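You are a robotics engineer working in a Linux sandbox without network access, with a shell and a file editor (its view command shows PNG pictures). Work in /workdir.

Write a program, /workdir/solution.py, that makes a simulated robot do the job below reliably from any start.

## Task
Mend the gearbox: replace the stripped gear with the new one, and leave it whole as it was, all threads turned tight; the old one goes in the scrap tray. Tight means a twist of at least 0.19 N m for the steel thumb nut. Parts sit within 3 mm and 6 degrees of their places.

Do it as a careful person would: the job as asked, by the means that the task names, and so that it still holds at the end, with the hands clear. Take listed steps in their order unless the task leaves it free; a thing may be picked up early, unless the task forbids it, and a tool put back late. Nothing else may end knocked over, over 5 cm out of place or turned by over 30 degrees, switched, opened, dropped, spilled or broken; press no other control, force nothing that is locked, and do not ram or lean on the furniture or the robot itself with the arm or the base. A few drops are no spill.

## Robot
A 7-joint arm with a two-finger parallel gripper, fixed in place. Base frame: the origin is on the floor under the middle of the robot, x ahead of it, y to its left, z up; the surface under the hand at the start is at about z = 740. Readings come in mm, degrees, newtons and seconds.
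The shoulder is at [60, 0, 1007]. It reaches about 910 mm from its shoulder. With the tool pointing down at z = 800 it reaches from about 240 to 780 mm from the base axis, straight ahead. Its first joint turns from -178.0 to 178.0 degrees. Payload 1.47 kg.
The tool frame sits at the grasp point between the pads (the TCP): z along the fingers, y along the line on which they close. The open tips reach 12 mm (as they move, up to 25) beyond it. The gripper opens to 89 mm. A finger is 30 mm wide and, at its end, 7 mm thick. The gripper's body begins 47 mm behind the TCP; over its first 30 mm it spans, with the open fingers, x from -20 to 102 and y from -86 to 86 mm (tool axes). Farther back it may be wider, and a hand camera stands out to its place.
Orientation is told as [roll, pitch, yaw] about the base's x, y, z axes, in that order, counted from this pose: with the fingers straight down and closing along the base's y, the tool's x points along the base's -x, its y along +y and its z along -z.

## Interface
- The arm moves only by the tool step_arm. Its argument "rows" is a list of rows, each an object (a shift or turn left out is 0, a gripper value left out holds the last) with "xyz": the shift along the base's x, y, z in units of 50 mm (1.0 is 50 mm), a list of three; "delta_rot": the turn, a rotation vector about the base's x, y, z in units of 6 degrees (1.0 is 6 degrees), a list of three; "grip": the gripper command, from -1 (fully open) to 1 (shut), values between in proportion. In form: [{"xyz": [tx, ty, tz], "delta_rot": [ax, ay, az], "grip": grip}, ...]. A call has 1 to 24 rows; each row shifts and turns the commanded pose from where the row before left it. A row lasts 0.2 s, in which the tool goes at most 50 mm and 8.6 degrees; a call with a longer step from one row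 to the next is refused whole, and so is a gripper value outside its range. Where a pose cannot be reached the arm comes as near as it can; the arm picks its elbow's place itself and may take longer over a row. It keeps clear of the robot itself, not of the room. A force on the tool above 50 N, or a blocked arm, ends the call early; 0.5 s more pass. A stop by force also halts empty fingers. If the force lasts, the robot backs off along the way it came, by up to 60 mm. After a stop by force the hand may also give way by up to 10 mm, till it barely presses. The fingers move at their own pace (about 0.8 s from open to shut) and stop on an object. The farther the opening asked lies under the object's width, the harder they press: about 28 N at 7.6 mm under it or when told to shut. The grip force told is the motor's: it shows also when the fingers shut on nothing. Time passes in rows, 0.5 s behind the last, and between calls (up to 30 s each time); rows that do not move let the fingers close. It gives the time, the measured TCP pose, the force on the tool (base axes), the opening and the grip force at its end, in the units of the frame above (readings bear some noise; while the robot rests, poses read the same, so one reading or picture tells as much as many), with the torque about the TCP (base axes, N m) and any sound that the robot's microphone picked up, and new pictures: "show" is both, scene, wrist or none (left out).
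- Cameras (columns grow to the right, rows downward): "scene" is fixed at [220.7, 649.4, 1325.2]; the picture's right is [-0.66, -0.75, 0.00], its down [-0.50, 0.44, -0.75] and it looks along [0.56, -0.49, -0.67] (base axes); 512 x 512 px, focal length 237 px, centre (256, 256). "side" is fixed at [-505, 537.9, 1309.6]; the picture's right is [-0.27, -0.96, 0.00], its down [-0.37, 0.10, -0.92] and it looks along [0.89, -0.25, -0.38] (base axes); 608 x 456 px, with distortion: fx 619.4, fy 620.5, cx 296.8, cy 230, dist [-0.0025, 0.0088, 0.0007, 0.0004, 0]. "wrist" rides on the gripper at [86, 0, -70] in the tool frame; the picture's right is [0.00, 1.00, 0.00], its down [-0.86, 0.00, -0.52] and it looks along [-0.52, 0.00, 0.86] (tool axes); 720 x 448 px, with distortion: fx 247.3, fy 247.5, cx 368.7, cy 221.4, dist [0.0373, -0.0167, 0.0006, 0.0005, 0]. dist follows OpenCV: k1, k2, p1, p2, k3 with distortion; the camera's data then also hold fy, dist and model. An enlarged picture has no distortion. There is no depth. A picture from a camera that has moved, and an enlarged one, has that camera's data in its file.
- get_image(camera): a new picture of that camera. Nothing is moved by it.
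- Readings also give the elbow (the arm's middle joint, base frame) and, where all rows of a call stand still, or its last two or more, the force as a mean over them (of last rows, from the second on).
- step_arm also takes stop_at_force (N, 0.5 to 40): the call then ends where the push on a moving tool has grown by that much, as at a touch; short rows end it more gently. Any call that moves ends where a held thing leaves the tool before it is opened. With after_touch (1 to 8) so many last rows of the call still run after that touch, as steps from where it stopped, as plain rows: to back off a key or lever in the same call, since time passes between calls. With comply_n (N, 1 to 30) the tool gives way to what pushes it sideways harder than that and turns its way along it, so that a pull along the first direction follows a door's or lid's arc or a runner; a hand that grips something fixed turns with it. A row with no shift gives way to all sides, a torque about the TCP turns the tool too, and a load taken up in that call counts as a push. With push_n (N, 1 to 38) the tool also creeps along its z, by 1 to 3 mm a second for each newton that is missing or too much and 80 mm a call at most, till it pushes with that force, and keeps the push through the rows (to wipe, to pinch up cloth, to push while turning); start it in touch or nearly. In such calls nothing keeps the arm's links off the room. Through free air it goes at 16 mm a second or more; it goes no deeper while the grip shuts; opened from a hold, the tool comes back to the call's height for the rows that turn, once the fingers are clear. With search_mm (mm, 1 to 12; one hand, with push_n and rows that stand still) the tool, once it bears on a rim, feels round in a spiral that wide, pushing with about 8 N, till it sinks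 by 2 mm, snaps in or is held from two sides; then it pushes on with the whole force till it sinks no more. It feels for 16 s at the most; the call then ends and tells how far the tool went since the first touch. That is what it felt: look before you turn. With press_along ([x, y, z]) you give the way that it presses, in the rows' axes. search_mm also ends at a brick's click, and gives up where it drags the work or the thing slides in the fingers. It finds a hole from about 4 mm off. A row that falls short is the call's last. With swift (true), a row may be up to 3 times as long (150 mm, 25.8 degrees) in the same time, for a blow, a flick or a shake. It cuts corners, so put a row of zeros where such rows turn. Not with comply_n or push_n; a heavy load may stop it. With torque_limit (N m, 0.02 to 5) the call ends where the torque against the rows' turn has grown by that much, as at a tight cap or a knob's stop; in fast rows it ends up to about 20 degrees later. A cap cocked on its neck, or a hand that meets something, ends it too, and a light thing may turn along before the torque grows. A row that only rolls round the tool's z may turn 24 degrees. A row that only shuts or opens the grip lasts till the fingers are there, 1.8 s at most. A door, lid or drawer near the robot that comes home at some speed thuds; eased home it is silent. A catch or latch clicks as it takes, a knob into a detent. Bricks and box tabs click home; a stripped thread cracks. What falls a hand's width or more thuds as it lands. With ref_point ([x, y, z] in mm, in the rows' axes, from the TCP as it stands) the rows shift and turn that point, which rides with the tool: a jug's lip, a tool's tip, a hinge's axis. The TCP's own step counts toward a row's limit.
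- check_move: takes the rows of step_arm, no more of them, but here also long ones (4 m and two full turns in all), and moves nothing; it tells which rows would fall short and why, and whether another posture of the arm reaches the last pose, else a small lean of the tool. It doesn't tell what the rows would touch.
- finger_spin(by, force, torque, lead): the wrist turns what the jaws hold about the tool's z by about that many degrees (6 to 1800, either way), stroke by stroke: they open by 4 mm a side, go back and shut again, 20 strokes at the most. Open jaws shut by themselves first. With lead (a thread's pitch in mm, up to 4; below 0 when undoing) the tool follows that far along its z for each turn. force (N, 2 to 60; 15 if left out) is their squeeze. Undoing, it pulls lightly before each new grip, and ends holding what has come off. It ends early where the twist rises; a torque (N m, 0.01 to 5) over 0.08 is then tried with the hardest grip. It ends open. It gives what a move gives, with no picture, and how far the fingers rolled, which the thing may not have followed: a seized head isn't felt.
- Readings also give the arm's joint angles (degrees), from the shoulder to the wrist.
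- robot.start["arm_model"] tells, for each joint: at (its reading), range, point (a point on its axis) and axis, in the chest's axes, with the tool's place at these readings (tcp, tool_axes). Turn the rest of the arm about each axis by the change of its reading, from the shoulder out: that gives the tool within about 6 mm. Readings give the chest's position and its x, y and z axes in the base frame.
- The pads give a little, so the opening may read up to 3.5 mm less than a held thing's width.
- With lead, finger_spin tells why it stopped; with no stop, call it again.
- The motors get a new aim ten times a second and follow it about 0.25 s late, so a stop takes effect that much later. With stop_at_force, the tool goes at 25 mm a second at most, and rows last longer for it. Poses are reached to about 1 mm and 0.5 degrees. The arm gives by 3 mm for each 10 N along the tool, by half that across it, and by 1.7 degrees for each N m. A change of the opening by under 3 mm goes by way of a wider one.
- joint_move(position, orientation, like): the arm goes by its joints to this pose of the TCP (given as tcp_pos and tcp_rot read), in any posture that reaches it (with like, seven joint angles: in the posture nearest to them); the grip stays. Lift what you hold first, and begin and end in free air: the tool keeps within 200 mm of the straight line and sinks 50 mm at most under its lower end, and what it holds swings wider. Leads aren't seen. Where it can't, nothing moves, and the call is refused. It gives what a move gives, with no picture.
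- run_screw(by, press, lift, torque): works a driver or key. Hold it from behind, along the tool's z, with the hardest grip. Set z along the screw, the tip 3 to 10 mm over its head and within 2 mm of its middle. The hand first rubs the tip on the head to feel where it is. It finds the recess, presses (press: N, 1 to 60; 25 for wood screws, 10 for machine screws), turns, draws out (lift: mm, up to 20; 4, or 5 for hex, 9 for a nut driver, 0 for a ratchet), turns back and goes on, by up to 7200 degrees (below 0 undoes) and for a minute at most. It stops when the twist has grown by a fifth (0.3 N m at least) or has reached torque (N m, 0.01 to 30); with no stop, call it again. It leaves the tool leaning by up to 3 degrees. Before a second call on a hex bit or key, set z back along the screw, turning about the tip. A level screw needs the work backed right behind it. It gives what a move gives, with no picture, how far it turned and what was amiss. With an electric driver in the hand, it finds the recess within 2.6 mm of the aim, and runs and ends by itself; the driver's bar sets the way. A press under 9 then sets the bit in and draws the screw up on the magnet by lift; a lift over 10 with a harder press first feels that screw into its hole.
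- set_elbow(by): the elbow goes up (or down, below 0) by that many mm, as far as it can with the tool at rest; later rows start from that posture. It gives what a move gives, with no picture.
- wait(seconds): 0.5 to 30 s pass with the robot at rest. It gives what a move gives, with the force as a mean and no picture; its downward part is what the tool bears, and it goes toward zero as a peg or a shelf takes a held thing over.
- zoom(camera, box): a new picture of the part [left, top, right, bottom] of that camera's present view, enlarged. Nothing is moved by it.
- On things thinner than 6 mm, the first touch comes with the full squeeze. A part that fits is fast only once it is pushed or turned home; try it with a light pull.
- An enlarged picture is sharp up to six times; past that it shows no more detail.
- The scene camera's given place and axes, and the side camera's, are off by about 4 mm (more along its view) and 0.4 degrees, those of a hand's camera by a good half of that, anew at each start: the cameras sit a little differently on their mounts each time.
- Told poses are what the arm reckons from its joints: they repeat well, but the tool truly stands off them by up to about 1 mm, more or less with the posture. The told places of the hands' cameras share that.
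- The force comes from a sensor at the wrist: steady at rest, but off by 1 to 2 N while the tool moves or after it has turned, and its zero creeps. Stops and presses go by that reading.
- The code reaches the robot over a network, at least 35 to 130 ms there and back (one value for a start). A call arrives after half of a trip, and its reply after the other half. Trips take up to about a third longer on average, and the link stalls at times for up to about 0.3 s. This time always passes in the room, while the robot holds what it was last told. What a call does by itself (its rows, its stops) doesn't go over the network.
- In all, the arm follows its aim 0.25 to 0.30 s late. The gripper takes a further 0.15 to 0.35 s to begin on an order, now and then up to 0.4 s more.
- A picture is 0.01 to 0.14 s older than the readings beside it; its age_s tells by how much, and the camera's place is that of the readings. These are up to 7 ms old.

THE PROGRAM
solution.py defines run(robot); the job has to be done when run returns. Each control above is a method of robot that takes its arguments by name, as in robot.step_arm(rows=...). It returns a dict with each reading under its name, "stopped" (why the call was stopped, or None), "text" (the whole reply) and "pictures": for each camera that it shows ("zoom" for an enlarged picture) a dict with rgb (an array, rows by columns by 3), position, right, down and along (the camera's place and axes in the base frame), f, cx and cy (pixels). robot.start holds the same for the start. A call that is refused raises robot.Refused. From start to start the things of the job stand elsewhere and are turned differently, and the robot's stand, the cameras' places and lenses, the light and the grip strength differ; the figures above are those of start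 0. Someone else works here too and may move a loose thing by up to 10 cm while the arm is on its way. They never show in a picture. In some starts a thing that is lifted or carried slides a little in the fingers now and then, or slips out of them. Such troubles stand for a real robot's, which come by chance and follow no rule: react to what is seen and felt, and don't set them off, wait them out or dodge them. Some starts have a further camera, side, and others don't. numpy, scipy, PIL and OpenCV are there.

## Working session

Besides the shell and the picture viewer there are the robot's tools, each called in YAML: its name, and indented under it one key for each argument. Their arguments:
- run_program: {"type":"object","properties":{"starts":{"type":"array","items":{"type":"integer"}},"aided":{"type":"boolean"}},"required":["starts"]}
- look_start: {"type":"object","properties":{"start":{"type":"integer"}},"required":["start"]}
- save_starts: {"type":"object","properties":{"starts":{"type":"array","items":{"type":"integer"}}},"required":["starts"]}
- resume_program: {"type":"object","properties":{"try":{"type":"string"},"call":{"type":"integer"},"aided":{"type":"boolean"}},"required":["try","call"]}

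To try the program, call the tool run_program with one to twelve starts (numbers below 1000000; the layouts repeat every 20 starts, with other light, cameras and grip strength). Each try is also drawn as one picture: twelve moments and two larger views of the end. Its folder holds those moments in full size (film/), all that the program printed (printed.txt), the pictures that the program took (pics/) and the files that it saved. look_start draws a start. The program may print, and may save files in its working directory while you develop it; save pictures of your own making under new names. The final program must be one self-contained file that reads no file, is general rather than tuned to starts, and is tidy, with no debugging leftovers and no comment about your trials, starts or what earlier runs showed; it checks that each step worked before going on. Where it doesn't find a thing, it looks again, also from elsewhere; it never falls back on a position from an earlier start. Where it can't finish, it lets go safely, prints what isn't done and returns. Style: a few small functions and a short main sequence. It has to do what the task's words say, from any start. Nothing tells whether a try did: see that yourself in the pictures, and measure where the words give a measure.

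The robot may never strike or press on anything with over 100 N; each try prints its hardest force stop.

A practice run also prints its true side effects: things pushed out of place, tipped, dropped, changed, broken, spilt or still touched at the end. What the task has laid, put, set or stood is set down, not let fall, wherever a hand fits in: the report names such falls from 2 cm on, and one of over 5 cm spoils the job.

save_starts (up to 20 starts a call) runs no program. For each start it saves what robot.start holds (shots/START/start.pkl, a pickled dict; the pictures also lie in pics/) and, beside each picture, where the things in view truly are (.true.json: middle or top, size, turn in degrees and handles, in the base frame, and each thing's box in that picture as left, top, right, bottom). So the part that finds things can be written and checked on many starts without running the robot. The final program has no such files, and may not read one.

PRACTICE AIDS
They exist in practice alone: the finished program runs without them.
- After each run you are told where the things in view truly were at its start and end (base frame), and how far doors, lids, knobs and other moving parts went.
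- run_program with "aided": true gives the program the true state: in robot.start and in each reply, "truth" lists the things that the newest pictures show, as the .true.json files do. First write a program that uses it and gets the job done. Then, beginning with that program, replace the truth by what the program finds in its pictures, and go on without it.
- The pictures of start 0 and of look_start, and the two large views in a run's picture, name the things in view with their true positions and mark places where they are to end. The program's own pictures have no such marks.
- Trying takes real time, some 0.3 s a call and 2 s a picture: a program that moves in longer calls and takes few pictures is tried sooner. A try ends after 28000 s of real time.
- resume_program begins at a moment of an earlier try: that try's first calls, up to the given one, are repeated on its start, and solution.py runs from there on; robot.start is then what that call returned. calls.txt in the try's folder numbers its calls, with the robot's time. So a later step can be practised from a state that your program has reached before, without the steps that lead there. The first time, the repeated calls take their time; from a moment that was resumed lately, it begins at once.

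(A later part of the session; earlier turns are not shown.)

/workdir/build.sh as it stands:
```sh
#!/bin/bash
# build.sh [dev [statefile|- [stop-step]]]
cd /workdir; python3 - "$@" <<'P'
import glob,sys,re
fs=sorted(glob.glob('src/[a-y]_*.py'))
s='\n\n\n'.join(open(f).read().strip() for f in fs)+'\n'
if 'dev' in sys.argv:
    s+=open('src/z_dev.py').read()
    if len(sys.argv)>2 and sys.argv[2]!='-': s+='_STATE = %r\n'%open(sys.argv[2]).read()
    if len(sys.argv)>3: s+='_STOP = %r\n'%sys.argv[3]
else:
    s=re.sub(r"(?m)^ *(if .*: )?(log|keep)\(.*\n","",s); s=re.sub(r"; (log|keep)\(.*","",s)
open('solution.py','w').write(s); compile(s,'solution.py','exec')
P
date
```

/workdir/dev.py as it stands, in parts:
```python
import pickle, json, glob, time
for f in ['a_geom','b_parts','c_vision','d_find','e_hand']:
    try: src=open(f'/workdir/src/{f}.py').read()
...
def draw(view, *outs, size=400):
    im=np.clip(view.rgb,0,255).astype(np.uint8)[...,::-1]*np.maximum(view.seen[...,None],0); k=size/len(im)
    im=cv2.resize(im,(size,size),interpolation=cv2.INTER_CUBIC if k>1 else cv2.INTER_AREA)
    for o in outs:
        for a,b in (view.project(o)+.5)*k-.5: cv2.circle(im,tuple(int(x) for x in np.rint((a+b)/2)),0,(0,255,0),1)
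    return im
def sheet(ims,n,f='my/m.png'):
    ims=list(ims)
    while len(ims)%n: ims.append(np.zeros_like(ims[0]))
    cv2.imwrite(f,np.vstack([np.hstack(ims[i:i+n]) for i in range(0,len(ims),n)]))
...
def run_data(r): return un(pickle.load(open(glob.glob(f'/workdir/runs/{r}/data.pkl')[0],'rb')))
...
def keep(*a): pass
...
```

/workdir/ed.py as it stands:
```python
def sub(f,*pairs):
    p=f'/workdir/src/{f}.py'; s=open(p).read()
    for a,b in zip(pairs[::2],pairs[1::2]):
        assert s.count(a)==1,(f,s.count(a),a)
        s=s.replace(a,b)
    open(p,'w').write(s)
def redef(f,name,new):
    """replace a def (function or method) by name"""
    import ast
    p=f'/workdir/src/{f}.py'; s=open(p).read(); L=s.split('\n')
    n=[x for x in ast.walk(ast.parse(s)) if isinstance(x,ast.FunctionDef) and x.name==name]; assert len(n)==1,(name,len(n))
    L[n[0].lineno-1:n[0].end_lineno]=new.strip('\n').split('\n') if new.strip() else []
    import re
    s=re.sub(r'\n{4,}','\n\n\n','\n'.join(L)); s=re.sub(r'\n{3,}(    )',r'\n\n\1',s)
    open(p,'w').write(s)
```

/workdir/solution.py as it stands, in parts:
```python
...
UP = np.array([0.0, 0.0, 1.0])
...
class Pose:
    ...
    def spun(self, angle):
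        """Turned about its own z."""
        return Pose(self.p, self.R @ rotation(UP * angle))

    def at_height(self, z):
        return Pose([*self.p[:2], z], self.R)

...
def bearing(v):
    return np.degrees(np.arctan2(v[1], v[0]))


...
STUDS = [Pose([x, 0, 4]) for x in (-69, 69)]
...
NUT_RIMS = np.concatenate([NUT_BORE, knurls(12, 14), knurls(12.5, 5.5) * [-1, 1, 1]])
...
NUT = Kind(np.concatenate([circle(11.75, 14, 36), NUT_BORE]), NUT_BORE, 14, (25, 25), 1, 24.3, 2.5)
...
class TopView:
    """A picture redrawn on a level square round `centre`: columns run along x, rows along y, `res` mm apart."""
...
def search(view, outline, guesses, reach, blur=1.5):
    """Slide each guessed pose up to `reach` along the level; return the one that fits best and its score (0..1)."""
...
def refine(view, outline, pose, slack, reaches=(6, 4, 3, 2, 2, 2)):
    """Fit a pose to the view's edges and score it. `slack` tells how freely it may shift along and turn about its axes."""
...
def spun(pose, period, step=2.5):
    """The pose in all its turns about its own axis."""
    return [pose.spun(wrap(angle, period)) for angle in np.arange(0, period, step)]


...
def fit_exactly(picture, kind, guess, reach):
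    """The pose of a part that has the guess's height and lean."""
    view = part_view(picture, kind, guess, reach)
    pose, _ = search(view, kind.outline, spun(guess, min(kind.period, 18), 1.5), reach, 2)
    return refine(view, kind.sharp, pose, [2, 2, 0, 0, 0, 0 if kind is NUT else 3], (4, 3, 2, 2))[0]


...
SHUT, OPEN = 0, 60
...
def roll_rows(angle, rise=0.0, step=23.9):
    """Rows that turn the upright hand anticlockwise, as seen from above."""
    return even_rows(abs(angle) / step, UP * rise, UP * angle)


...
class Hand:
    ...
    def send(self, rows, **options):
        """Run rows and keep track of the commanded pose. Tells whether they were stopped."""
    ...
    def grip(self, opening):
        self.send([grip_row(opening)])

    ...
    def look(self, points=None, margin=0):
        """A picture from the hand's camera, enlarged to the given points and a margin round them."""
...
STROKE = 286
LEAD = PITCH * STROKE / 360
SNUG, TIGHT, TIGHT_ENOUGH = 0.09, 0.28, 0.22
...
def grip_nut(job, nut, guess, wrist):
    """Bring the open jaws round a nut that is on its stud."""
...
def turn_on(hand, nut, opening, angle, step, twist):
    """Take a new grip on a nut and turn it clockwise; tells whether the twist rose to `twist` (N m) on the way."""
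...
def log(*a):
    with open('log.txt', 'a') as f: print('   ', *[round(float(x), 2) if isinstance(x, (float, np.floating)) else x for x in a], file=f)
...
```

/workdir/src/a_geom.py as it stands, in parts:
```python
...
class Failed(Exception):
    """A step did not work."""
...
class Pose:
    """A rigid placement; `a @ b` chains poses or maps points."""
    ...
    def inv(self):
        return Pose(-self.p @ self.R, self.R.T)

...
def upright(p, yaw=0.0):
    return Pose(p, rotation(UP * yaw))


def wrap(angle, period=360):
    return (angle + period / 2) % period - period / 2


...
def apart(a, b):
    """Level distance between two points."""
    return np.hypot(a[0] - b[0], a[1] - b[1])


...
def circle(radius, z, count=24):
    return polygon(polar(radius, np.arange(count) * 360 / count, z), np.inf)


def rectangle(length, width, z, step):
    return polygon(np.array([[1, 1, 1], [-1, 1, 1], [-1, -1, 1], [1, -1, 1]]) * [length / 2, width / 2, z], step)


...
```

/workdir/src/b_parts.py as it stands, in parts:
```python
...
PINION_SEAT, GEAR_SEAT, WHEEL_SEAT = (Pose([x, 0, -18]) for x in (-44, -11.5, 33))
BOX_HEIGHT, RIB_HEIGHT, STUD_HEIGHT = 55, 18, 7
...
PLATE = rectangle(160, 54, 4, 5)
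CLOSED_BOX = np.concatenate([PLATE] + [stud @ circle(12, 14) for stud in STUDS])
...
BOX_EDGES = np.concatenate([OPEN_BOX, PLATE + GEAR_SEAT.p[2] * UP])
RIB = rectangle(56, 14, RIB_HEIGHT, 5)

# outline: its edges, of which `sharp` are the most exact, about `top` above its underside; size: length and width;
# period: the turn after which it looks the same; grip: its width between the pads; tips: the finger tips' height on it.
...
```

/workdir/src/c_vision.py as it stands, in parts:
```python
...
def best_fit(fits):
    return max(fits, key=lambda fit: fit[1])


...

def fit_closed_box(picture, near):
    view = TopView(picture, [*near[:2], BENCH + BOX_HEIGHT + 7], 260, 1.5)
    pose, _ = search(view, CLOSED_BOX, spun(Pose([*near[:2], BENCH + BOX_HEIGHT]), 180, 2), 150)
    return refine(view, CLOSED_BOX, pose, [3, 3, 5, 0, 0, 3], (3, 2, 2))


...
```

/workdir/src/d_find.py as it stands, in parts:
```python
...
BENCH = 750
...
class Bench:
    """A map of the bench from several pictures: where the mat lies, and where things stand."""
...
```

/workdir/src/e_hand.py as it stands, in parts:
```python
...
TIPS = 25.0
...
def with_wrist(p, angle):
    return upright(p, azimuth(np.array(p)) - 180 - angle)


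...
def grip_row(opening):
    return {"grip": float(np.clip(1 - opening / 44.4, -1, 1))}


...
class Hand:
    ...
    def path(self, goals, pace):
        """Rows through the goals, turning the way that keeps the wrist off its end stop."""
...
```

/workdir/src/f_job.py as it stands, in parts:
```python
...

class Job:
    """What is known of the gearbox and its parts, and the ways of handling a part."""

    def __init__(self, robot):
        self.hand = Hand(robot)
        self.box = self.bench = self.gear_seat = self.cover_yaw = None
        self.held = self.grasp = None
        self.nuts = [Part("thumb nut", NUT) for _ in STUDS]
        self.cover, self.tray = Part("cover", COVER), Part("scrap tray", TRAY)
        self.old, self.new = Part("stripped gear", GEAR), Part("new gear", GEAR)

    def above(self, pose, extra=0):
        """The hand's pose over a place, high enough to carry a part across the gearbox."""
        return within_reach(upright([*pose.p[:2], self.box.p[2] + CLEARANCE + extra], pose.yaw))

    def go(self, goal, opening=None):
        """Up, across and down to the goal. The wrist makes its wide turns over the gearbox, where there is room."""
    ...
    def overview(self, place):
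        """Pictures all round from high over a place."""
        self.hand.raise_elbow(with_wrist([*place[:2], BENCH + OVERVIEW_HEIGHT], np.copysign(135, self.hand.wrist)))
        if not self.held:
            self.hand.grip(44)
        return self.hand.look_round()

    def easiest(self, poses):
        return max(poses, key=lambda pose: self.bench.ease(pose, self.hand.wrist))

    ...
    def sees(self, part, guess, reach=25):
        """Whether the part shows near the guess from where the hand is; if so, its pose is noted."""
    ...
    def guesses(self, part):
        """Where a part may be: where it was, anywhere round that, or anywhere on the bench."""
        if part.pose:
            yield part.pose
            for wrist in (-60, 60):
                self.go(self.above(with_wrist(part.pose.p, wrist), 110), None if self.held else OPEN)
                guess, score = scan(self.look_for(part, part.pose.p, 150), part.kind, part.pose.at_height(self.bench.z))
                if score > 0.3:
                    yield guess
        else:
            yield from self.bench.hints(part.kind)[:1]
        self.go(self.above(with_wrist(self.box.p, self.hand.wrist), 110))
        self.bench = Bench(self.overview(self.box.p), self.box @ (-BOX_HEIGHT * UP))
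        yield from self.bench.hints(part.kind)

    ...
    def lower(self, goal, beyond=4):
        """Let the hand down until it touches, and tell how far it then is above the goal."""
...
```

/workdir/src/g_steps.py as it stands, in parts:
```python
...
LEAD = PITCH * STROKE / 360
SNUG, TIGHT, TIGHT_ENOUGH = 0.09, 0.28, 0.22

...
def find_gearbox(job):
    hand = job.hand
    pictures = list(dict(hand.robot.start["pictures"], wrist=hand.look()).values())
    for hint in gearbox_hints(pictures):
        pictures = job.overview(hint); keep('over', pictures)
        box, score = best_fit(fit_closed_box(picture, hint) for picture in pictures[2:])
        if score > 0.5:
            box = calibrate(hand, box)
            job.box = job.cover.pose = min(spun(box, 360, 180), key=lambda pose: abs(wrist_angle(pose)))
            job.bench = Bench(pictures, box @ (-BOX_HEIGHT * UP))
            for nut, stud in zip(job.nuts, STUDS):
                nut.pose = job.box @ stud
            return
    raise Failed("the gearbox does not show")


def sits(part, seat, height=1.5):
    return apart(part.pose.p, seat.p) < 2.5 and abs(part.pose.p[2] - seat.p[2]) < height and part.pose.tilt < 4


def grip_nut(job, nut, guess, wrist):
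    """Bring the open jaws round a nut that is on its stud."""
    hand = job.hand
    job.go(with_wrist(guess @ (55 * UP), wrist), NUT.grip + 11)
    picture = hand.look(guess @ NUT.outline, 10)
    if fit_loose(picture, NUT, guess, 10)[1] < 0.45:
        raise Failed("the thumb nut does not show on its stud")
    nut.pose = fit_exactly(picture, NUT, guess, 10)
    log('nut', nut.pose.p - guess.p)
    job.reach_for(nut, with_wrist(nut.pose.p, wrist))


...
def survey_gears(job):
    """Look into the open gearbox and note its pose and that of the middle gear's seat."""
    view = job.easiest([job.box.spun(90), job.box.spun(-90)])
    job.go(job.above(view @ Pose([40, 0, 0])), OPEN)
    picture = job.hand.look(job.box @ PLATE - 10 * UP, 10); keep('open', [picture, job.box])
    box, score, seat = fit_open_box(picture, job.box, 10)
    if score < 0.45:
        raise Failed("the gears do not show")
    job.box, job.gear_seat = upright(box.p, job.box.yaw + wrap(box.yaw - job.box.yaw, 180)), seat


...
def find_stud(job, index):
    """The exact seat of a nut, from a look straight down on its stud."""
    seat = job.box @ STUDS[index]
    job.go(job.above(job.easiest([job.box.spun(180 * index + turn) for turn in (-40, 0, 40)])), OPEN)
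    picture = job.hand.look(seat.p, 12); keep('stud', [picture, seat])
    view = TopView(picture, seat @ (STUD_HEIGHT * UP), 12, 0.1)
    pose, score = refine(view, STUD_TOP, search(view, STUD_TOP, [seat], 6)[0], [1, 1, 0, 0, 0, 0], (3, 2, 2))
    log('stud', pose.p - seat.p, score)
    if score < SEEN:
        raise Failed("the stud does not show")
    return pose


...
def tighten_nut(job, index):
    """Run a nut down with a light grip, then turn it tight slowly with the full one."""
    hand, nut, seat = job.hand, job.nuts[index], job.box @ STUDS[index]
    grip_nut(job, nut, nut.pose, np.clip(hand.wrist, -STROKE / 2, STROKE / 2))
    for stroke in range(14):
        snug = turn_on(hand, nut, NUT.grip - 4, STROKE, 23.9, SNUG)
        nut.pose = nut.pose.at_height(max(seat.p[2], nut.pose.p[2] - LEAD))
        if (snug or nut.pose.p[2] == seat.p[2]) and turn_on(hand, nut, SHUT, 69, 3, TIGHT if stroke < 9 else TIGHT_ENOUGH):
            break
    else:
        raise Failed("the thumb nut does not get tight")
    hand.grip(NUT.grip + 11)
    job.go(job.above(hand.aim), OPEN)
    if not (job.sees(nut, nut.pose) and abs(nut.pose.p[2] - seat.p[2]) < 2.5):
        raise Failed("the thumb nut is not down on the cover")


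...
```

```bash
cd /workdir && for s in 0 3 6 7; do echo == $s; grep -B2 -A1 "torque=0.2" runs/010_start$s/log.txt | grep -v off | sed 's/; the commanded.*//' | cut -c1-170; done; for s in 4 9 1 2; do echo == $s; sed -n '/===== tighten/,$p' runs/009_start$s/log.txt | grep -o "Mz [-0-9.]* w 2[0-9.]* [0-9]*" | awk '{printf "%s ", $2}'; echo; done
```

```text
== 0
178 t390 617.0 243.7 837.0 | 0.1 -0.4 178.0 F 0.5 -1.2 -1.2 Mz -0.01 w 24.2 10 q7 26 torque=0.09 stopped in row 10: the torque grew by the amount asked
179 t392 616.9 243.5 837.0 | -0.3 -0.1 177.9 F 0.3 -0.2 -1.7 Mz -0.01 w 33.1 0 q7 26
180 t394 617.6 243.6 837.7 | -0.3 -0.1 172.9 F -0.1 -0.4 0.0 Mz -0.14 w 24.2 28 q7 30 torque=0.28 stopped in row 4: the torque grew by the amount asked
181 t395 617.6 243.6 837.8 | -0.3 -0.1 173.6 F -0.1 0.1 0.1 Mz 0.02 w 34.7 0 q7 30
--
217 t486 504.7 322.4 837.0 | -0.1 0.0 -161.1 F 3.5 -0.9 -2.1 Mz -0.03 w 24.6 12 q7 21 torque=0.09 stopped in row 10: the torque grew by the amount asked
218 t487 502.6 322.7 837.0 | 0.1 -0.4 -161.1 F 0.8 0.1 -1.9 Mz -0.03 w 32.8 0 q7 21
219 t493 502.7 322.4 836.8 | -0.1 -0.2 159.0 F -0.1 0.0 0.2 Mz -0.11 w 23.8 28 q7 58 torque=0.28 stopped in row 15: the torque grew by the amount asked
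220 t495 502.7 322.4 836.8 | -0.1 -0.2 159.6 F 0.5 0.0 0.2 Mz -0.01 w 35.5 0 q7 58
== 3
178 t378 421.7 333.0 836.5 | 0.1 -0.2 179.8 F -0.3 0.4 0.3 Mz 0.01 w 24.0 9 q7 47 torque=0.09 stopped in row 10: the torque grew by the amount asked
179 t379 420.4 332.7 836.8 | 0.1 -0.2 179.8 F 0.3 0.5 0.3 Mz -0.02 w 33.6 0 q7 47
180 t382 420.5 333.1 836.9 | 0.1 -0.2 172.0 F 0.2 0.0 -0.2 Mz -0.02 w 24.0 26 q7 55 torque=0.28 stopped in row 5: the torque grew by the amount asked
181 t383 420.5 333.1 836.9 | 0.1 -0.2 172.0 F -0.1 -0.2 -0.2 Mz 0.01 w 34.8 0 q7 55
--
217 t471 460.7 200.9 836.6 | 0.0 0.1 -178.6 F 0.3 0.3 0.5 Mz 0.02 w 24.3 9 q7 27 torque=0.09 stopped in row 10: the torque grew by the amount asked
218 t473 459.5 200.1 836.6 | 0.0 0.1 -178.6 F 0.1 0.1 0.3 Mz -0.01 w 33.6 0 q7 27
219 t476 459.3 200.6 836.8 | 0.0 0.2 171.8 F 0.3 0.2 0.1 Mz 0.01 w 24.3 26 q7 36 torque=0.28 stopped in row 5: the torque grew by the amount asked
220 t477 459.4 200.6 836.8 | 0.0 0.2 171.8 F 0.4 0.1 0.2 Mz 0.01 w 35.1 0 q7 36
== 6
192 t396 480.4 424.1 837.4 | -0.1 0.0 -167.6 F -0.1 -2.2 3.1 Mz -0.05 w 23.6 12 q7 35 torque=0.09 stopped in row 10: the torque grew by the amount asked
193 t398 480.1 424.2 837.3 | -0.1 0.0 -167.6 F -0.3 -1.7 2.0 Mz -0.02 w 33.2 0 q7 35
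194 t400 480.0 424.0 837.3 | -0.1 0.2 -172.9 F 0.3 -0.8 0.3 Mz -0.21 w 23.6 28 q7 40 torque=0.28 stopped in row 4: the torque grew by the amount asked
195 t401 479.9 424.1 837.3 | 0.0 0.1 -172.6 F 0.2 0.1 0.2 Mz 0.0 w 35.6 0 q7 40
--
231 t489 451.5 289.1 837.0 | -0.1 -0.2 174.1 F -0.2 -1.6 1.6 Mz -0.05 w 23.6 12 q7 44 torque=0.09 stopped in row 10: the torque grew by the amount asked
232 t491 451.8 289.3 837.4 | -0.1 -0.3 174.4 F 0.0 -1.3 1.7 Mz -0.01 w 33.2 0 q7 44
233 t492 451.7 289.0 837.4 | 0.0 -0.3 168.2 F 0.0 -0.2 0.2 Mz -0.19 w 23.6 28 q7 50 torque=0.28 stopped in row 4: the torque grew by the amount asked
234 t494 451.8 289.0 837.5 | 0.0 -0.3 168.8 F 0.5 0.0 0.3 Mz 0.0 w 36.0 0 q7 49
== 7
203 t423 437.3 249.8 835.8 | 0.0 -0.3 102.0 F -0.8 1.3 0.3 Mz -0.1 w 24.8 15 q7 116 torque=0.09 stopped in row 13: the torque grew by the amount asked
204 t425 436.8 246.8 836.5 | 0.1 0.2 139.5 F -0.7 0.6 -0.1 Mz -0.09 w 32.8 0 q7 79
205 t427 437.8 247.2 837.0 | -0.2 0.3 134.7 F 0.0 0.8 -0.1 Mz -0.05 w 24.8 26 q7 84 torque=0.28 stopped in row 4: the torque grew by the amount asked
206 t428 437.8 247.2 837.0 | -0.2 0.3 134.7 F 0.1 0.0 0.0 Mz 0.01 w 35.5 0 q7 84
--
242 t516 344.0 350.0 835.8 | 0.4 0.1 91.8 F -1.0 1.2 0.2 Mz -0.16 w 24.8 15 q7 142 torque=0.09 stopped in row 13: the torque grew by the amount asked
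243 t518 343.9 347.7 837.0 | -0.1 -0.1 157.1 F -0.5 0.8 0.0 Mz -0.11 w 32.8 0 q7 77
244 t522 344.0 348.5 836.3 | -0.2 -0.1 138.4 F -0.1 0.0 0.5 Mz -0.11 w 23.6 27 q7 96 torque=0.28 stopped in row 8: the torque grew by the amount asked
245 t523 343.9 348.5 836.2 | -0.2 -0.1 138.4 F -0.1 -0.1 0.0 Mz -0.01 w 35.5 0 q7 96
== 4
-0.02 0.0 0.02 0.01 0.03 0.03 0.03 0.02 0.02 0.02 0.02 0.02 0.02 0.0 0.16 0.23 0.23 0.2 0.19 0.09 0.1 0.02 0.04 0.1 0.16 0.22 0.32 0.0 -0.01 0.0 0.01 -0.01 0.01 -0.03 0.0 0.02 0.02 0.01 0.02 0.01 0.02 0.01 0.02 -0.01 0.03 0.03 0.01 -0.08 0.21 0.26 0.24 0.38 
== 9
0.0 0.01 0.01 0.0 0.02 0.0 0.03 -0.03 0.01 0.01 0.02 -0.03 0.03 0.01 0.14 0.12 0.16 0.27 0.24 0.34 0.0 0.0 0.0 -0.01 0.0 0.01 -0.01 -0.01 0.02 0.01 0.02 0.0 0.02 0.0 0.03 0.02 0.02 -0.01 0.02 0.01 0.0 0.11 0.18 0.14 0.18 0.13 0.1 0.04 0.03 0.01 0.02 0.13 0.12 0.26 0.26 0.22 0.2 0.19 0.2 0.15 0.15 0.11 0.05 -0.01 -0.02 0.11 0.19 0.27 0.2 0.26 0.22 -0.01 0.02 0.22 0.24 0.25 0.25 0.19 0.19 0.06 0.12 0.06 0.01 0.02 0.12 0.22 0.38 
== 1
0.01 0.02 0.02 0.02 0.02 0.01 0.02 0.03 0.02 -0.01 0.02 0.01 0.0 -0.02 0.03 0.03 0.03 0.03 0.04 0.01 0.06 0.06 0.07 0.08 0.12 0.18 0.2 0.26 0.27 0.26 0.3 0.01 -0.01 -0.01 0.0 -0.01 0.01 0.02 0.04 0.03 0.05 0.02 0.04 0.03 0.04 0.02 0.03 0.03 0.02 0.01 0.04 -0.06 0.19 0.24 0.19 0.18 0.1 0.16 0.12 0.05 -0.01 0.1 0.22 0.3 
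== 2
0.0 0.05 0.01 0.02 0.01 0.03 0.02 0.03 0.01 0.02 0.01 0.04 0.03 0.07 0.1 0.11 0.15 0.15 0.18 0.28 -0.01 0.01 -0.03 -0.03 -0.01 0.06 -0.03 -0.04 0.05 0.0 0.05 0.02 0.06 0.02 0.04 0.01 0.03 0.01 0.05 -0.01 0.03 0.08 0.0 0.11 0.11 0.11 0.16 0.15 0.17 0.16 0.15 0.33 
```

```bash
cd /workdir && sed -n '/===== tighten the second/,$p' runs/010_start7/log.txt | cut -c1-150 | grep -v '   off'; cat > x1.py <<'E'

def nut_yaw(hand, nut):
    picture = hand.look(nut.pose @ NUT.outline, 8)
    rough = fit_exactly(picture, NUT, nut.pose, 5)
    view = TopView(picture, rough @ (NUT.top * UP), 28, 0.12)
    away = rough.spun(bearing((rough.p - view.eye) @ rough.R))
    pose, score = refine(view, NUT_RIMS, search(view, NUT_RIMS, spun(away, 15, 1), 1, 2.5)[0], [2, 2, 0, 0, 0, 5])
    return round(pose.yaw % 15, 1), round(float(score), 2)

def tighten_nut(job, index):
    hand, nut, seat = job.hand, job.nuts[index], job.box @ STUDS[index]
    grip_nut(job, nut, nut.pose, np.clip(hand.wrist, -STROKE / 2, STROKE / 2))
    for stroke in range(14):
        snug = turn_on(hand, nut, NUT.grip - 4, STROKE, 23.9, SNUG)
        nut.pose = nut.pose.at_height(max(seat.p[2], nut.pose.p[2] - LEAD))
        if snug: break
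    hand.grip(34); log('EXP open', hand.twist, nut_yaw(hand, nut))
    hand.grip(SHUT); log('EXP shut', hand.twist, nut_yaw(hand, nut))
    for a in [2] * 12 + [-2] * 32 + [1] * 14:
        hand.send(roll_rows(a)); log('EXP', a, round(hand.pose.yaw, 1), hand.twist, hand.opening, nut_yaw(hand, nut))
    hand.grip(36)
E
./build.sh dev runs/010_start0/state_199.txt; cat x1.py >> solution.py; grep -n "^199\|^ *199" runs/010_start0/calls.txt | cut -c1-200
```

```text
    ===== tighten the second nut after call 224
225 t460 346.3 350.4 869.4 | 0.2 -0.1 87.8 F 0.0 -0.1 0.0 Mz 0.0 w 35.5 0 q7 144
    nut [-1.11 -0.82  0.  ]
227 t462 344.8 349.2 863.9 | 0.2 -0.1 87.8 F 0.0 -0.1 0.0 Mz 0.0 w 35.5 0 q7 144
228 t464 345.1 349.2 841.4 | 0.3 0.0 87.8 F 0.1 0.1 0.3 Mz 0.02 w 35.5 0 q7 146 stop_a=5
229 t467 345.1 349.8 841.6 | 0.0 0.0 14.1 F 0.2 -0.5 0.0 Mz 0.09 w 32.8 0 q7 -135
230 t471 344.2 350.6 841.0 | 0.2 0.0 87.7 F -2.1 2.7 0.0 Mz -0.08 w 23.6 10 q7 146 torque=0.09
231 t474 344.8 349.9 840.9 | 0.0 0.0 13.9 F -0.3 -0.1 0.1 Mz 0.0 w 33.2 0 q7 -134
232 t478 344.1 350.0 840.0 | 0.3 0.0 87.6 F -2.4 3.1 0.0 Mz -0.07 w 24.0 10 q7 146 torque=0.09
233 t482 345.3 349.8 840.0 | 0.1 0.0 13.9 F 0.0 0.1 -0.1 Mz 0.0 w 33.2 0 q7 -134
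234 t486 344.1 350.0 839.3 | 0.3 0.0 88.0 F -2.0 2.1 0.2 Mz -0.1 w 24.0 10 q7 145 torque=0.09
235 t490 345.4 349.0 839.6 | 0.2 0.1 13.9 F 0.1 0.0 0.2 Mz 0.0 w 33.2 0 q7 -135
236 t493 343.9 350.0 838.7 | 0.1 -0.2 87.7 F -2.3 2.0 0.0 Mz -0.06 w 24.0 10 q7 146 torque=0.09
237 t497 345.4 348.9 838.5 | 0.2 0.1 14.0 F -0.1 -0.4 0.0 Mz 0.0 w 33.2 0 q7 -135
238 t501 344.2 349.9 837.7 | 0.2 -0.2 87.9 F -1.9 1.7 0.3 Mz -0.11 w 24.0 11 q7 145 torque=0.09
239 t504 345.0 349.1 838.0 | 0.1 0.1 14.2 F 0.1 0.0 0.0 Mz 0.0 w 33.2 0 q7 -135
240 t508 344.0 349.6 837.0 | 0.1 -0.1 87.5 F -3.6 -0.7 0.5 Mz -0.07 w 24.0 10 q7 146 torque=0.09
241 t512 345.3 348.8 836.5 | 0.3 0.0 13.9 F 0.2 -0.1 -0.1 Mz -0.01 w 33.2 0 q7 -134
242 t516 344.0 350.0 835.8 | 0.4 0.1 91.8 F -1.0 1.2 0.2 Mz -0.16 w 24.8 15 q7 142 torque=0.09 stopped in row 13: the torque grew by the amount asked;
243 t518 343.9 347.7 837.0 | -0.1 -0.1 157.1 F -0.5 0.8 0.0 Mz -0.11 w 32.8 0 q7 77
244 t522 344.0 348.5 836.3 | -0.2 -0.1 138.4 F -0.1 0.0 0.5 Mz -0.11 w 23.6 27 q7 96 torque=0.28 stopped in row 8: the torque grew by the amount asked
245 t523 343.9 348.5 836.2 | -0.2 -0.1 138.4 F -0.1 -0.1 0.0 Mz -0.01 w 35.5 0 q7 96
246 t524 344.0 348.7 871.7 | 0.0 -0.1 138.5 F 0.0 -0.1 -0.1 Mz 0.01 w 59.7 0 q7 94
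    sees thumb nut [344.06 348.73 809.27] [ 0.03 -0.01  0.07] tilt 0.07 score 0.97
248 t526 344.0 348.7 871.5 | 0.0 -0.1 138.5 F 0.0 -0.1 0.0 Mz 0.0 w 69.5 0 q7 94
249 t528 343.8 349.2 891.1 | -0.1 -0.1 138.5 F 0.0 -0.3 -0.2 Mz 0.0 w 69.5 0 q7 93 stop_a=8
250 t529 343.8 348.6 991.6 | -0.1 -0.1 138.4 F -0.3 0.0 0.7 Mz -0.01 w 69.5 0 q7 91
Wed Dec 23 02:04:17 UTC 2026
199:199 427.8 s step_arm
```

resume_program:
  try: "010_start0"
  call: 199

```text
start 0: the program ran to its end; ended at 560 s after 142 calls; force stops 0; side effects: none; picture: runs/011_start0/film.png
truly, at the start (base frame, mm): gearbox housing middle [564.0, 287.0, 784.0], turned -35.0 degrees; large gear middle [588.0, 263.0, 796.0], turned -35.0 degrees; new gear middle [734.0, 144.0, 759.0], turned 57.0 degrees; gear cover middle [561.0, 282.0, 815.0], turned -35.0 degrees; steel thumb nut middle [504.0, 322.0, 817.0], turned -35.0 degrees; steel thumb nut middle [617.0, 242.0, 817.0], turned -35.0 degrees; scrap top [426.0, 409.0, 755.0], turned 98.0 degrees; scrap tray middle [426.0, 409.0, 765.0], turned 98.0 degrees; brown work mat middle [527.0, 286.0, 745.0], turned -45.0 degrees
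truly, at the end (base frame, mm): gearbox housing middle [564.0, 288.0, 784.0], turned -35.0 degrees; large gear middle [588.0, 264.0, 796.0], turned -35.0 degrees; new gear middle [551.0, 289.0, 796.0], turned -17.0 degrees; gear cover middle [560.0, 283.0, 815.0], turned -35.0 degrees; steel thumb nut middle [504.0, 322.0, 817.0], turned 118.0 degrees; steel thumb nut middle [617.0, 243.0, 817.0], turned -77.0 degrees; stripped gear middle [424.0, 408.0, 763.0], turned -9.0 degrees; scrap top [426.0, 409.0, 755.0], turned 98.0 degrees; brown work mat middle [527.0, 287.0, 745.0], turned -45.0 degrees; scrap tray middle [426.0, 409.0, 765.0], turned 98.0 degrees; gearbox leaflet middle [807.0, 469.0, 873.0], turned -34.0 degrees
The gearbox is mended.
```

```bash
cd /workdir; grep -B3 "EXP open" runs/011_start0/log.txt | cut -c1-170; grep EXP runs/011_start0/log.txt | sed 's/np.float64//; s/EXP//' | tr -d '()' | awk '{$1=$1};1' | paste - - 
```

```text
    off [1.1 0.7 0. ] [-0.11 -0.4   0.11]
217 t485 503.5 322.1 836.9 | 0.0 -0.5 -158.9 F 0.8 -1.5 -1.9 Mz 0.01 w 24.2 11 q7 18 torque=0.09 stopped in row 10: the torque grew by the amount asked; the commanded pos
218 t486 503.5 322.1 837.0 | -0.1 -0.5 -158.9 F 0.7 -0.2 -2.0 Mz -0.03 w 33.9 0 q7 18
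    EXP open -0.03 (np.float64(11.1), 0.96)
open -0.03 11.1, 0.96	shut -0.07 11.1, 0.95
2 -157.3 -0.14 23.8 12.4, 0.95	2 -155.2 -0.15 23.8 14.3, 0.95
2 -153.0 -0.1 23.8 1.4, 0.95	2 -151.2 -0.1 23.8 3.1, 0.94
2 -149.0 -0.08 23.8 5.4, 0.95	2 -147.3 -0.1 23.8 7.3, 0.95
2 -145.3 -0.07 23.8 9.1, 0.94	2 -143.3 -0.05 23.8 11.1, 0.95
2 -141.3 -0.05 23.8 13.0, 0.93	2 -139.1 -0.05 23.8 0.4, 0.94
2 -137.1 -0.04 23.8 2.3, 0.92	2 -135.1 -0.05 23.8 4.4, 0.92
-2 -137.1 0.01 23.8 2.3, 0.92	-2 -139.0 0.02 23.8 0.3, 0.94
-2 -141.0 0.02 23.8 13.2, 0.93	-2 -143.1 0.03 23.8 11.3, 0.95
-2 -144.8 0.02 23.8 9.5, 0.92	-2 -146.8 0.04 23.8 7.5, 0.94
-2 -148.9 0.05 23.8 5.5, 0.95	-2 -151.0 0.05 23.8 3.2, 0.96
-2 -152.9 0.06 23.8 1.5, 0.93	-2 -154.9 0.1 23.8 14.5, 0.95
-2 -156.7 0.09 23.8 12.5, 0.95	-2 -158.6 0.13 23.8 10.9, 0.95
-2 -160.6 0.17 23.8 8.9, 0.96	-2 -162.6 0.24 23.8 6.8, 0.96
-2 -164.5 0.16 23.8 5.1, 0.96	-2 -166.7 0.25 24.2 3.2, 0.95
-2 -168.4 0.24 24.2 1.9, 0.96	-2 -170.5 0.24 24.2 0.6, 0.94
-2 -172.3 0.29 24.2 14.1, 0.96	-2 -174.5 0.33 24.2 13.0, 0.95
-2 -176.3 0.31 24.2 11.9, 0.95	-2 -178.7 0.24 24.6 11.6, 0.94
-2 179.5 0.2 24.6 11.2, 0.93	-2 177.5 0.24 25.0 11.0, 0.95
-2 175.5 0.2 25.0 10.8, 0.95	-2 173.5 0.21 25.0 10.4, 0.92
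-2 171.4 0.19 25.0 10.3, 0.95	-2 169.3 0.17 25.0 10.0, 0.95
-2 167.4 0.13 25.0 9.1, 0.92	-2 165.2 0.12 25.0 10.0, 0.95
-2 163.2 0.08 25.0 9.9, 0.95	-2 161.2 0.07 25.0 10.0, 0.92
1 161.3 -0.24 25.0 10.1, 0.93	1 162.7 -0.17 25.0 10.5, 0.94
1 163.4 -0.26 25.0 11.1, 0.94	1 164.5 -0.23 25.0 11.1, 0.94
1 165.4 -0.25 25.0 11.6, 0.95	1 166.4 -0.19 25.0 11.7, 0.95
1 167.5 -0.22 25.0 12.0, 0.93	1 168.4 -0.17 25.0 12.2, 0.94
1 169.7 -0.18 25.0 11.7, 0.91	1 170.7 -0.18 25.0 12.7, 0.94
1 171.5 -0.15 25.0 13.0, 0.95	1 172.8 -0.18 25.0 13.1, 0.96
1 173.7 -0.18 25.0 13.4, 0.96	1 174.6 -0.12 25.0 14.6, 0.94
```

```bash
cd /workdir && cat > brief.sh <<'E'
#!/bin/bash
# brief.sh runs/NNN_start*  : only the remarkable lines
for d in "$@"; do echo "== $d"; python3 - $d <<'P'
import sys,re
step=''
for l in open(sys.argv[1]+'/log.txt'):
    l=' '.join(l.split()); v=[[float(x) for x in m.split()] for m in re.findall(r'\[([-0-9. e]+)\]',l)]
    if l.startswith('====='): step=l[6:]; continue
    sc=re.search(r'score ([-0-9.]+)',l); sc=float(sc[1]) if sc else 1
    odd=(l.startswith('grasp') and (max(map(abs,v[0]))>2 or sc<.62 or float(re.search(r'slant ([0-9.]+)',l)[1])>2)) or (l.startswith('sees') and (sc<.65 or (max(map(abs,v[1]))>3.5 and 'find the' not in step and 'tray' not in l) or float(re.search(r'tilt ([0-9.]+)',l)[1])>2.5)) \
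        or l.startswith(('TROUBLE','scan','search','tight','refind')) or ('stopped' in l and 'torque grew' not in l) or 'sound' in l.lower() or 'heard' in l
    if odd:
        if step: print('  #',step); step=''
        print('    ',l[:200])
P
done
E
chmod +x brief.sh; ./brief.sh runs/010_start* runs/009_start0 runs/009_start3
```

```text
== runs/010_start0
== runs/010_start3
== runs/010_start6
== runs/010_start7
  # find the new gear after call 20
     sees new gear [549.85 254.71 749.54] [-4.04 -0.04 -0.66] tilt 30.02 score 0.9
  # fit the new gear after call 112
     sees new gear [549.97 255.46 748.77] [ 0.12 0.76 -0.77] tilt 29.05 score 0.87
     TROUBLE the grip on the new gear missed
     sees new gear [540.09 161.33 752.88] [-20.67 1.7 2.68] tilt 32.29 score 0.01
     scan [(array([464.41, 126.68, 739.2 ]), 0.55), (array([468.77, 131.09, 750.2 ]), 0.61), (array([475.62, 138.03, 768.2 ]), 0.54), (array([482.46, 145. , 787.2 ]), 0.33), (array([431.91, 271.91, 805.2 ]
== runs/009_start0
  # take off the first nut after call 22
     sees thumb nut [672.23 210.53 754.84] [-2.92 1.34 3.64] tilt 2.01 score 0.86
     grasp thumb nut [-0.23 0.28 -2.18] slant 3.97 score 0.77 False
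  # fit the new gear after call 127
     TROUBLE the grip on the new gear missed
     sees new gear [711.79 144.19 746.46] [-22.72 -0.98 -4.34] tilt 7.76 score 0.1
     scan [(array([689.54, 154.03, 739.8 ]), 0.69), (array([691.41, 156.58, 750.8 ]), 0.73), (array([695.79, 160.4 , 768.8 ]), 0.59), (array([699.54, 164.88, 787.8 ]), 0.4), (array([604.58, 259.81, 805.8 ]
  # start the first nut after call 170
     181 t338 632.3 238.0 879.0 | -0.2 0.0 131.1 F 1.2 2.0 0.6 Mz 0.0 w 0.0 22 q7 70 stopped in row 7: the held thing left the tool; the commanded pose is now the measured one
     TROUBLE a move was cut short
     TROUBLE the thumb nut slipped out of the fingers
== runs/009_start3
  # fit the new gear after call 112
     TROUBLE the grip on the new gear missed
     sees new gear [511.79 119.91 750.6 ] [-18.64 -17.44 0.1 ] tilt 1.33 score 0.1
     scan [(array([469.6 , 120.25, 739.5 ]), 0.62), (array([472.72, 123.4 , 750.5 ]), 0.67), (array([477.08, 129.1 , 768.5 ]), 0.63), (array([448.36, 238.51, 787.5 ]), 0.39), (array([455.84, 237.43, 805.5 
     136 t276 438.2 277.2 822.1 | 0.0 0.6 -79.0 F 0.3 0.4 0.3 Mz 0.01 w 13.2 26 q7 -53 push_n=6 search=3 the tool went since the first touch: [-0.1, -0.9, 0.0] stopped in row 3: it sank and bears again, or
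     search [-0.04 -1.08 -0.2 ]
  # fit the cover after call 140
     grasp cover [ 0.56 -0.07 0.06] slant 4.24 score 0.72 False
     TROUBLE the cover has slid in the fingers
     grasp cover [-0.53 -0.61 -4.4 ] slant 4.05 score 0.9 False
     grasp cover [ 0.1 -0.7 -0.4] slant 4.39 score 0.75 False
     TROUBLE the cover has slid in the fingers
```

```bash
cd /workdir && cat > t15.py <<'E'
exec(open('dev.py').read())
ims=[]
RING=np.concatenate([BOX_EDGES, PINION_SEAT@circle(12,8), WHEEL_SEAT@circle(24,8)])
for r in ('009_start0','009_start3','010_start7'):
    D=run_data(r); p,near=D['scan'][0]; box=D['open'][-1][1]
    for O in (BOX_EDGES,):
        view = TopView(p, box.p+[30,-40,-5], 230, 1.0)
        t0=time.time(); pose,s0 = search(view, O, spun(Pose(box.p+[30,-40,0]), 360, 2), 130)
        pose,s=refine(view,O,pose,[3,3,0,0,0,3],(3,2,2)); print(r,pose.p-box.p,wrap(pose.yaw-box.yaw,180),s0,s,time.time()-t0)
        ims.append(draw(TopView(p,box.p,120,.4),pose@O,size=500))
sheet(ims,3)
E
python3 t15.py
```

```text
009_start0 [  46.71 -128.22    0.  ] 0.3447439762139197 0.43807304 0.27851459233447756 1.4460341930389404
009_start3 [ 142.29 -163.53    0.  ] -60.11427277196225 0.39863917 0.2728089997262666 1.4458894729614258
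010_start7 [ 33.22 -71.97   0.  ] 88.37624439529205 0.27671492 0.24212239583333334 1.4055700302124023
```

View /workdir/my/m.png

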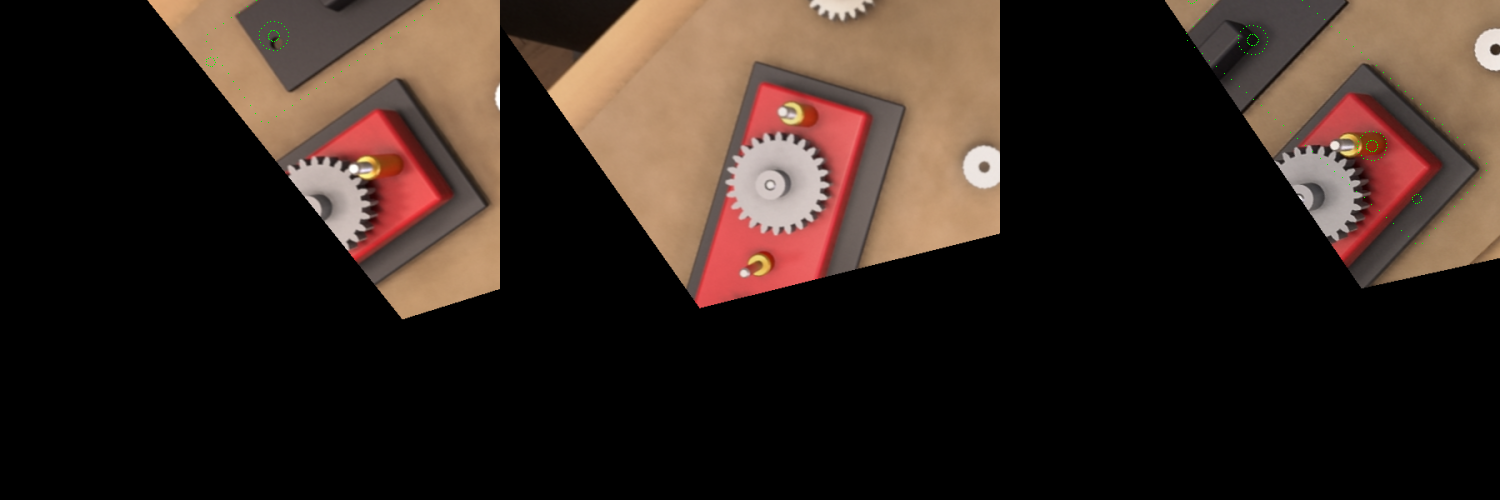

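```bash
cd /workdir && cat > /tmp/e.py <<'E'
exec(open('/workdir/ed.py').read())
redef('c_vision','fit_closed_box','''
def fit_box(pictures, outline, near):
    """A rough pose and score of the gearbox, from pictures that were taken high over a place near it."""
    fits = []
    for picture in pictures:
        view = TopView(picture, near, 260, 1.5)
        pose, _ = search(view, outline, spun(Pose(near), 360, 2), 150)
        fits.append(refine(view, outline, pose, [3, 3, 5, 0, 0, 3], (3, 2, 2)))
    return best_fit(fits)
''')
sub('g_steps','''        box, score = best_fit(fit_closed_box(picture, hint) for picture in pictures[2:])
''','''        box, score = fit_box(pictures[2:], CLOSED_BOX, [*hint[:2], BENCH + BOX_HEIGHT])
''','''def sits(part, seat, height=1.5):
    return apart(part.pose.p, seat.p) < 2.5 and abs(part.pose.p[2] - seat.p[2]) < height and part.pose.tilt < 4


''','','''        raise Failed("the thumb nut does not show on its stud")''','''        job.survey_bench()
        raise Failed("the thumb nut does not show on its stud")''','''        raise Failed("the gears do not show")''','''        job.survey_bench()
        raise Failed("the gears do not show")''','''        raise Failed("the stud does not show")''','''        job.survey_bench()
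        raise Failed("the stud does not show")''',
'SNUG, TIGHT, TIGHT_ENOUGH = 0.09, 0.28, 0.22','SNUG, TIGHT, FIRM = 0.09, 0.22, 0.3',
'''    if not (job.sees(nut, nut.pose) and abs(nut.pose.p[2] - seat.p[2]) < 2.5):''','''    if not (job.sees(nut, nut.pose) and abs(nut.pose.p[2] - seat.p[2]) < 2):''')
redef('g_steps','turn_on','''
def regrip(hand, nut, opening, angle):
    """Take a new grip on a nut, with the wrist far enough back to turn it clockwise by `angle`."""
    back = with_wrist(nut.pose @ ((NUT.tips + TIPS) * UP), min(hand.wrist, STROKE / 2 - angle))
    hand.send([grip_row(NUT.grip + 9)] + hand.path([upright(back.p, hand.aim.yaw), back], 5) + [grip_row(opening)])
    if abs(hand.opening - NUT.grip) > 4:
        raise Failed("the grip on the thumb nut was lost")


def turn_firmly(hand, nut):
    """Turn a nut on in small steps with the full grip; tells the most twist (N m) that it has steadily withstood."""
    regrip(hand, nut, SHUT, 60)
    twists, most = [0, 0], 0
    for step in range(20):
        hand.send(roll_rows(-3))
        twists.append(hand.twist)
        most = max(most, np.median(twists[-3:]))
        if most >= FIRM or (step > 5 and most < SNUG):
            break
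    log('tight', most, twists[2:])
    return most
''')
sub('g_steps','''    for stroke in range(14):
        snug = turn_on(hand, nut, NUT.grip - 4, STROKE, 23.9, SNUG)
''','''    for _ in range(16):
        regrip(hand, nut, NUT.grip - 4, STROKE)
        snug = hand.send(roll_rows(-STROKE, -LEAD), torque_limit=SNUG)
''','''turn_on(hand, nut, SHUT, 69, 3, TIGHT if stroke < 9 else TIGHT_ENOUGH):''','''turn_firmly(hand, nut) >= TIGHT:''')
sub('f_job','''class Job:''','''def sits(part, seat, height=1.5):
    return apart(part.pose.p, seat.p) < 2.5 and abs(part.pose.p[2] - seat.p[2]) < height and part.pose.tilt < 4


class Job:''','''        self.go(self.above(with_wrist(self.box.p, self.hand.wrist), 110))
        self.bench = Bench(self.overview(self.box.p), self.box @ (-BOX_HEIGHT * UP))
''','''        self.survey_bench()
''','''    def easiest(''','''    def survey_bench(self):
        """Map the bench anew. If the gearbox has moved, so has all that is on it."""
        self.go(self.above(with_wrist(self.box.p, np.clip(self.hand.wrist, -170, 170)), 110))
        pictures, closed = self.overview(self.box.p), sits(self.cover, self.box)
        box, score = fit_box(pictures[1::2], LID if closed else BOX_EDGES, self.box.p)
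        log('refind', box.p - self.box.p, wrap(box.yaw - self.box.yaw, 180), score); keep('refind', [pictures, self.box])
        if score > 0.4:
            shift = Pose(box.p).at_height(self.box.p[2]).spun(self.box.yaw + wrap(box.yaw - self.box.yaw, 180)) @ self.box.inv()
            for part in (self.cover, *self.nuts):
                if closed and part.pose.p[2] > self.box.p[2] - 2:
                    part.pose = shift @ part.pose
            self.box = shift @ self.box
        self.bench = Bench(pictures, self.box @ (-BOX_HEIGHT * UP))

    def easiest(''','self.gear_seat = self.cover_yaw = None','self.gear_seat = None')
sub('b_parts','''RIB = rectangle(56, 14, RIB_HEIGHT, 5)
''','''RIB = rectangle(56, 14, RIB_HEIGHT, 5)
LID = np.concatenate([PLATE, RIB])
''')
E
python3 /tmp/e.py; ./build.sh dev
```

```text
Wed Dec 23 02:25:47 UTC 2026
```

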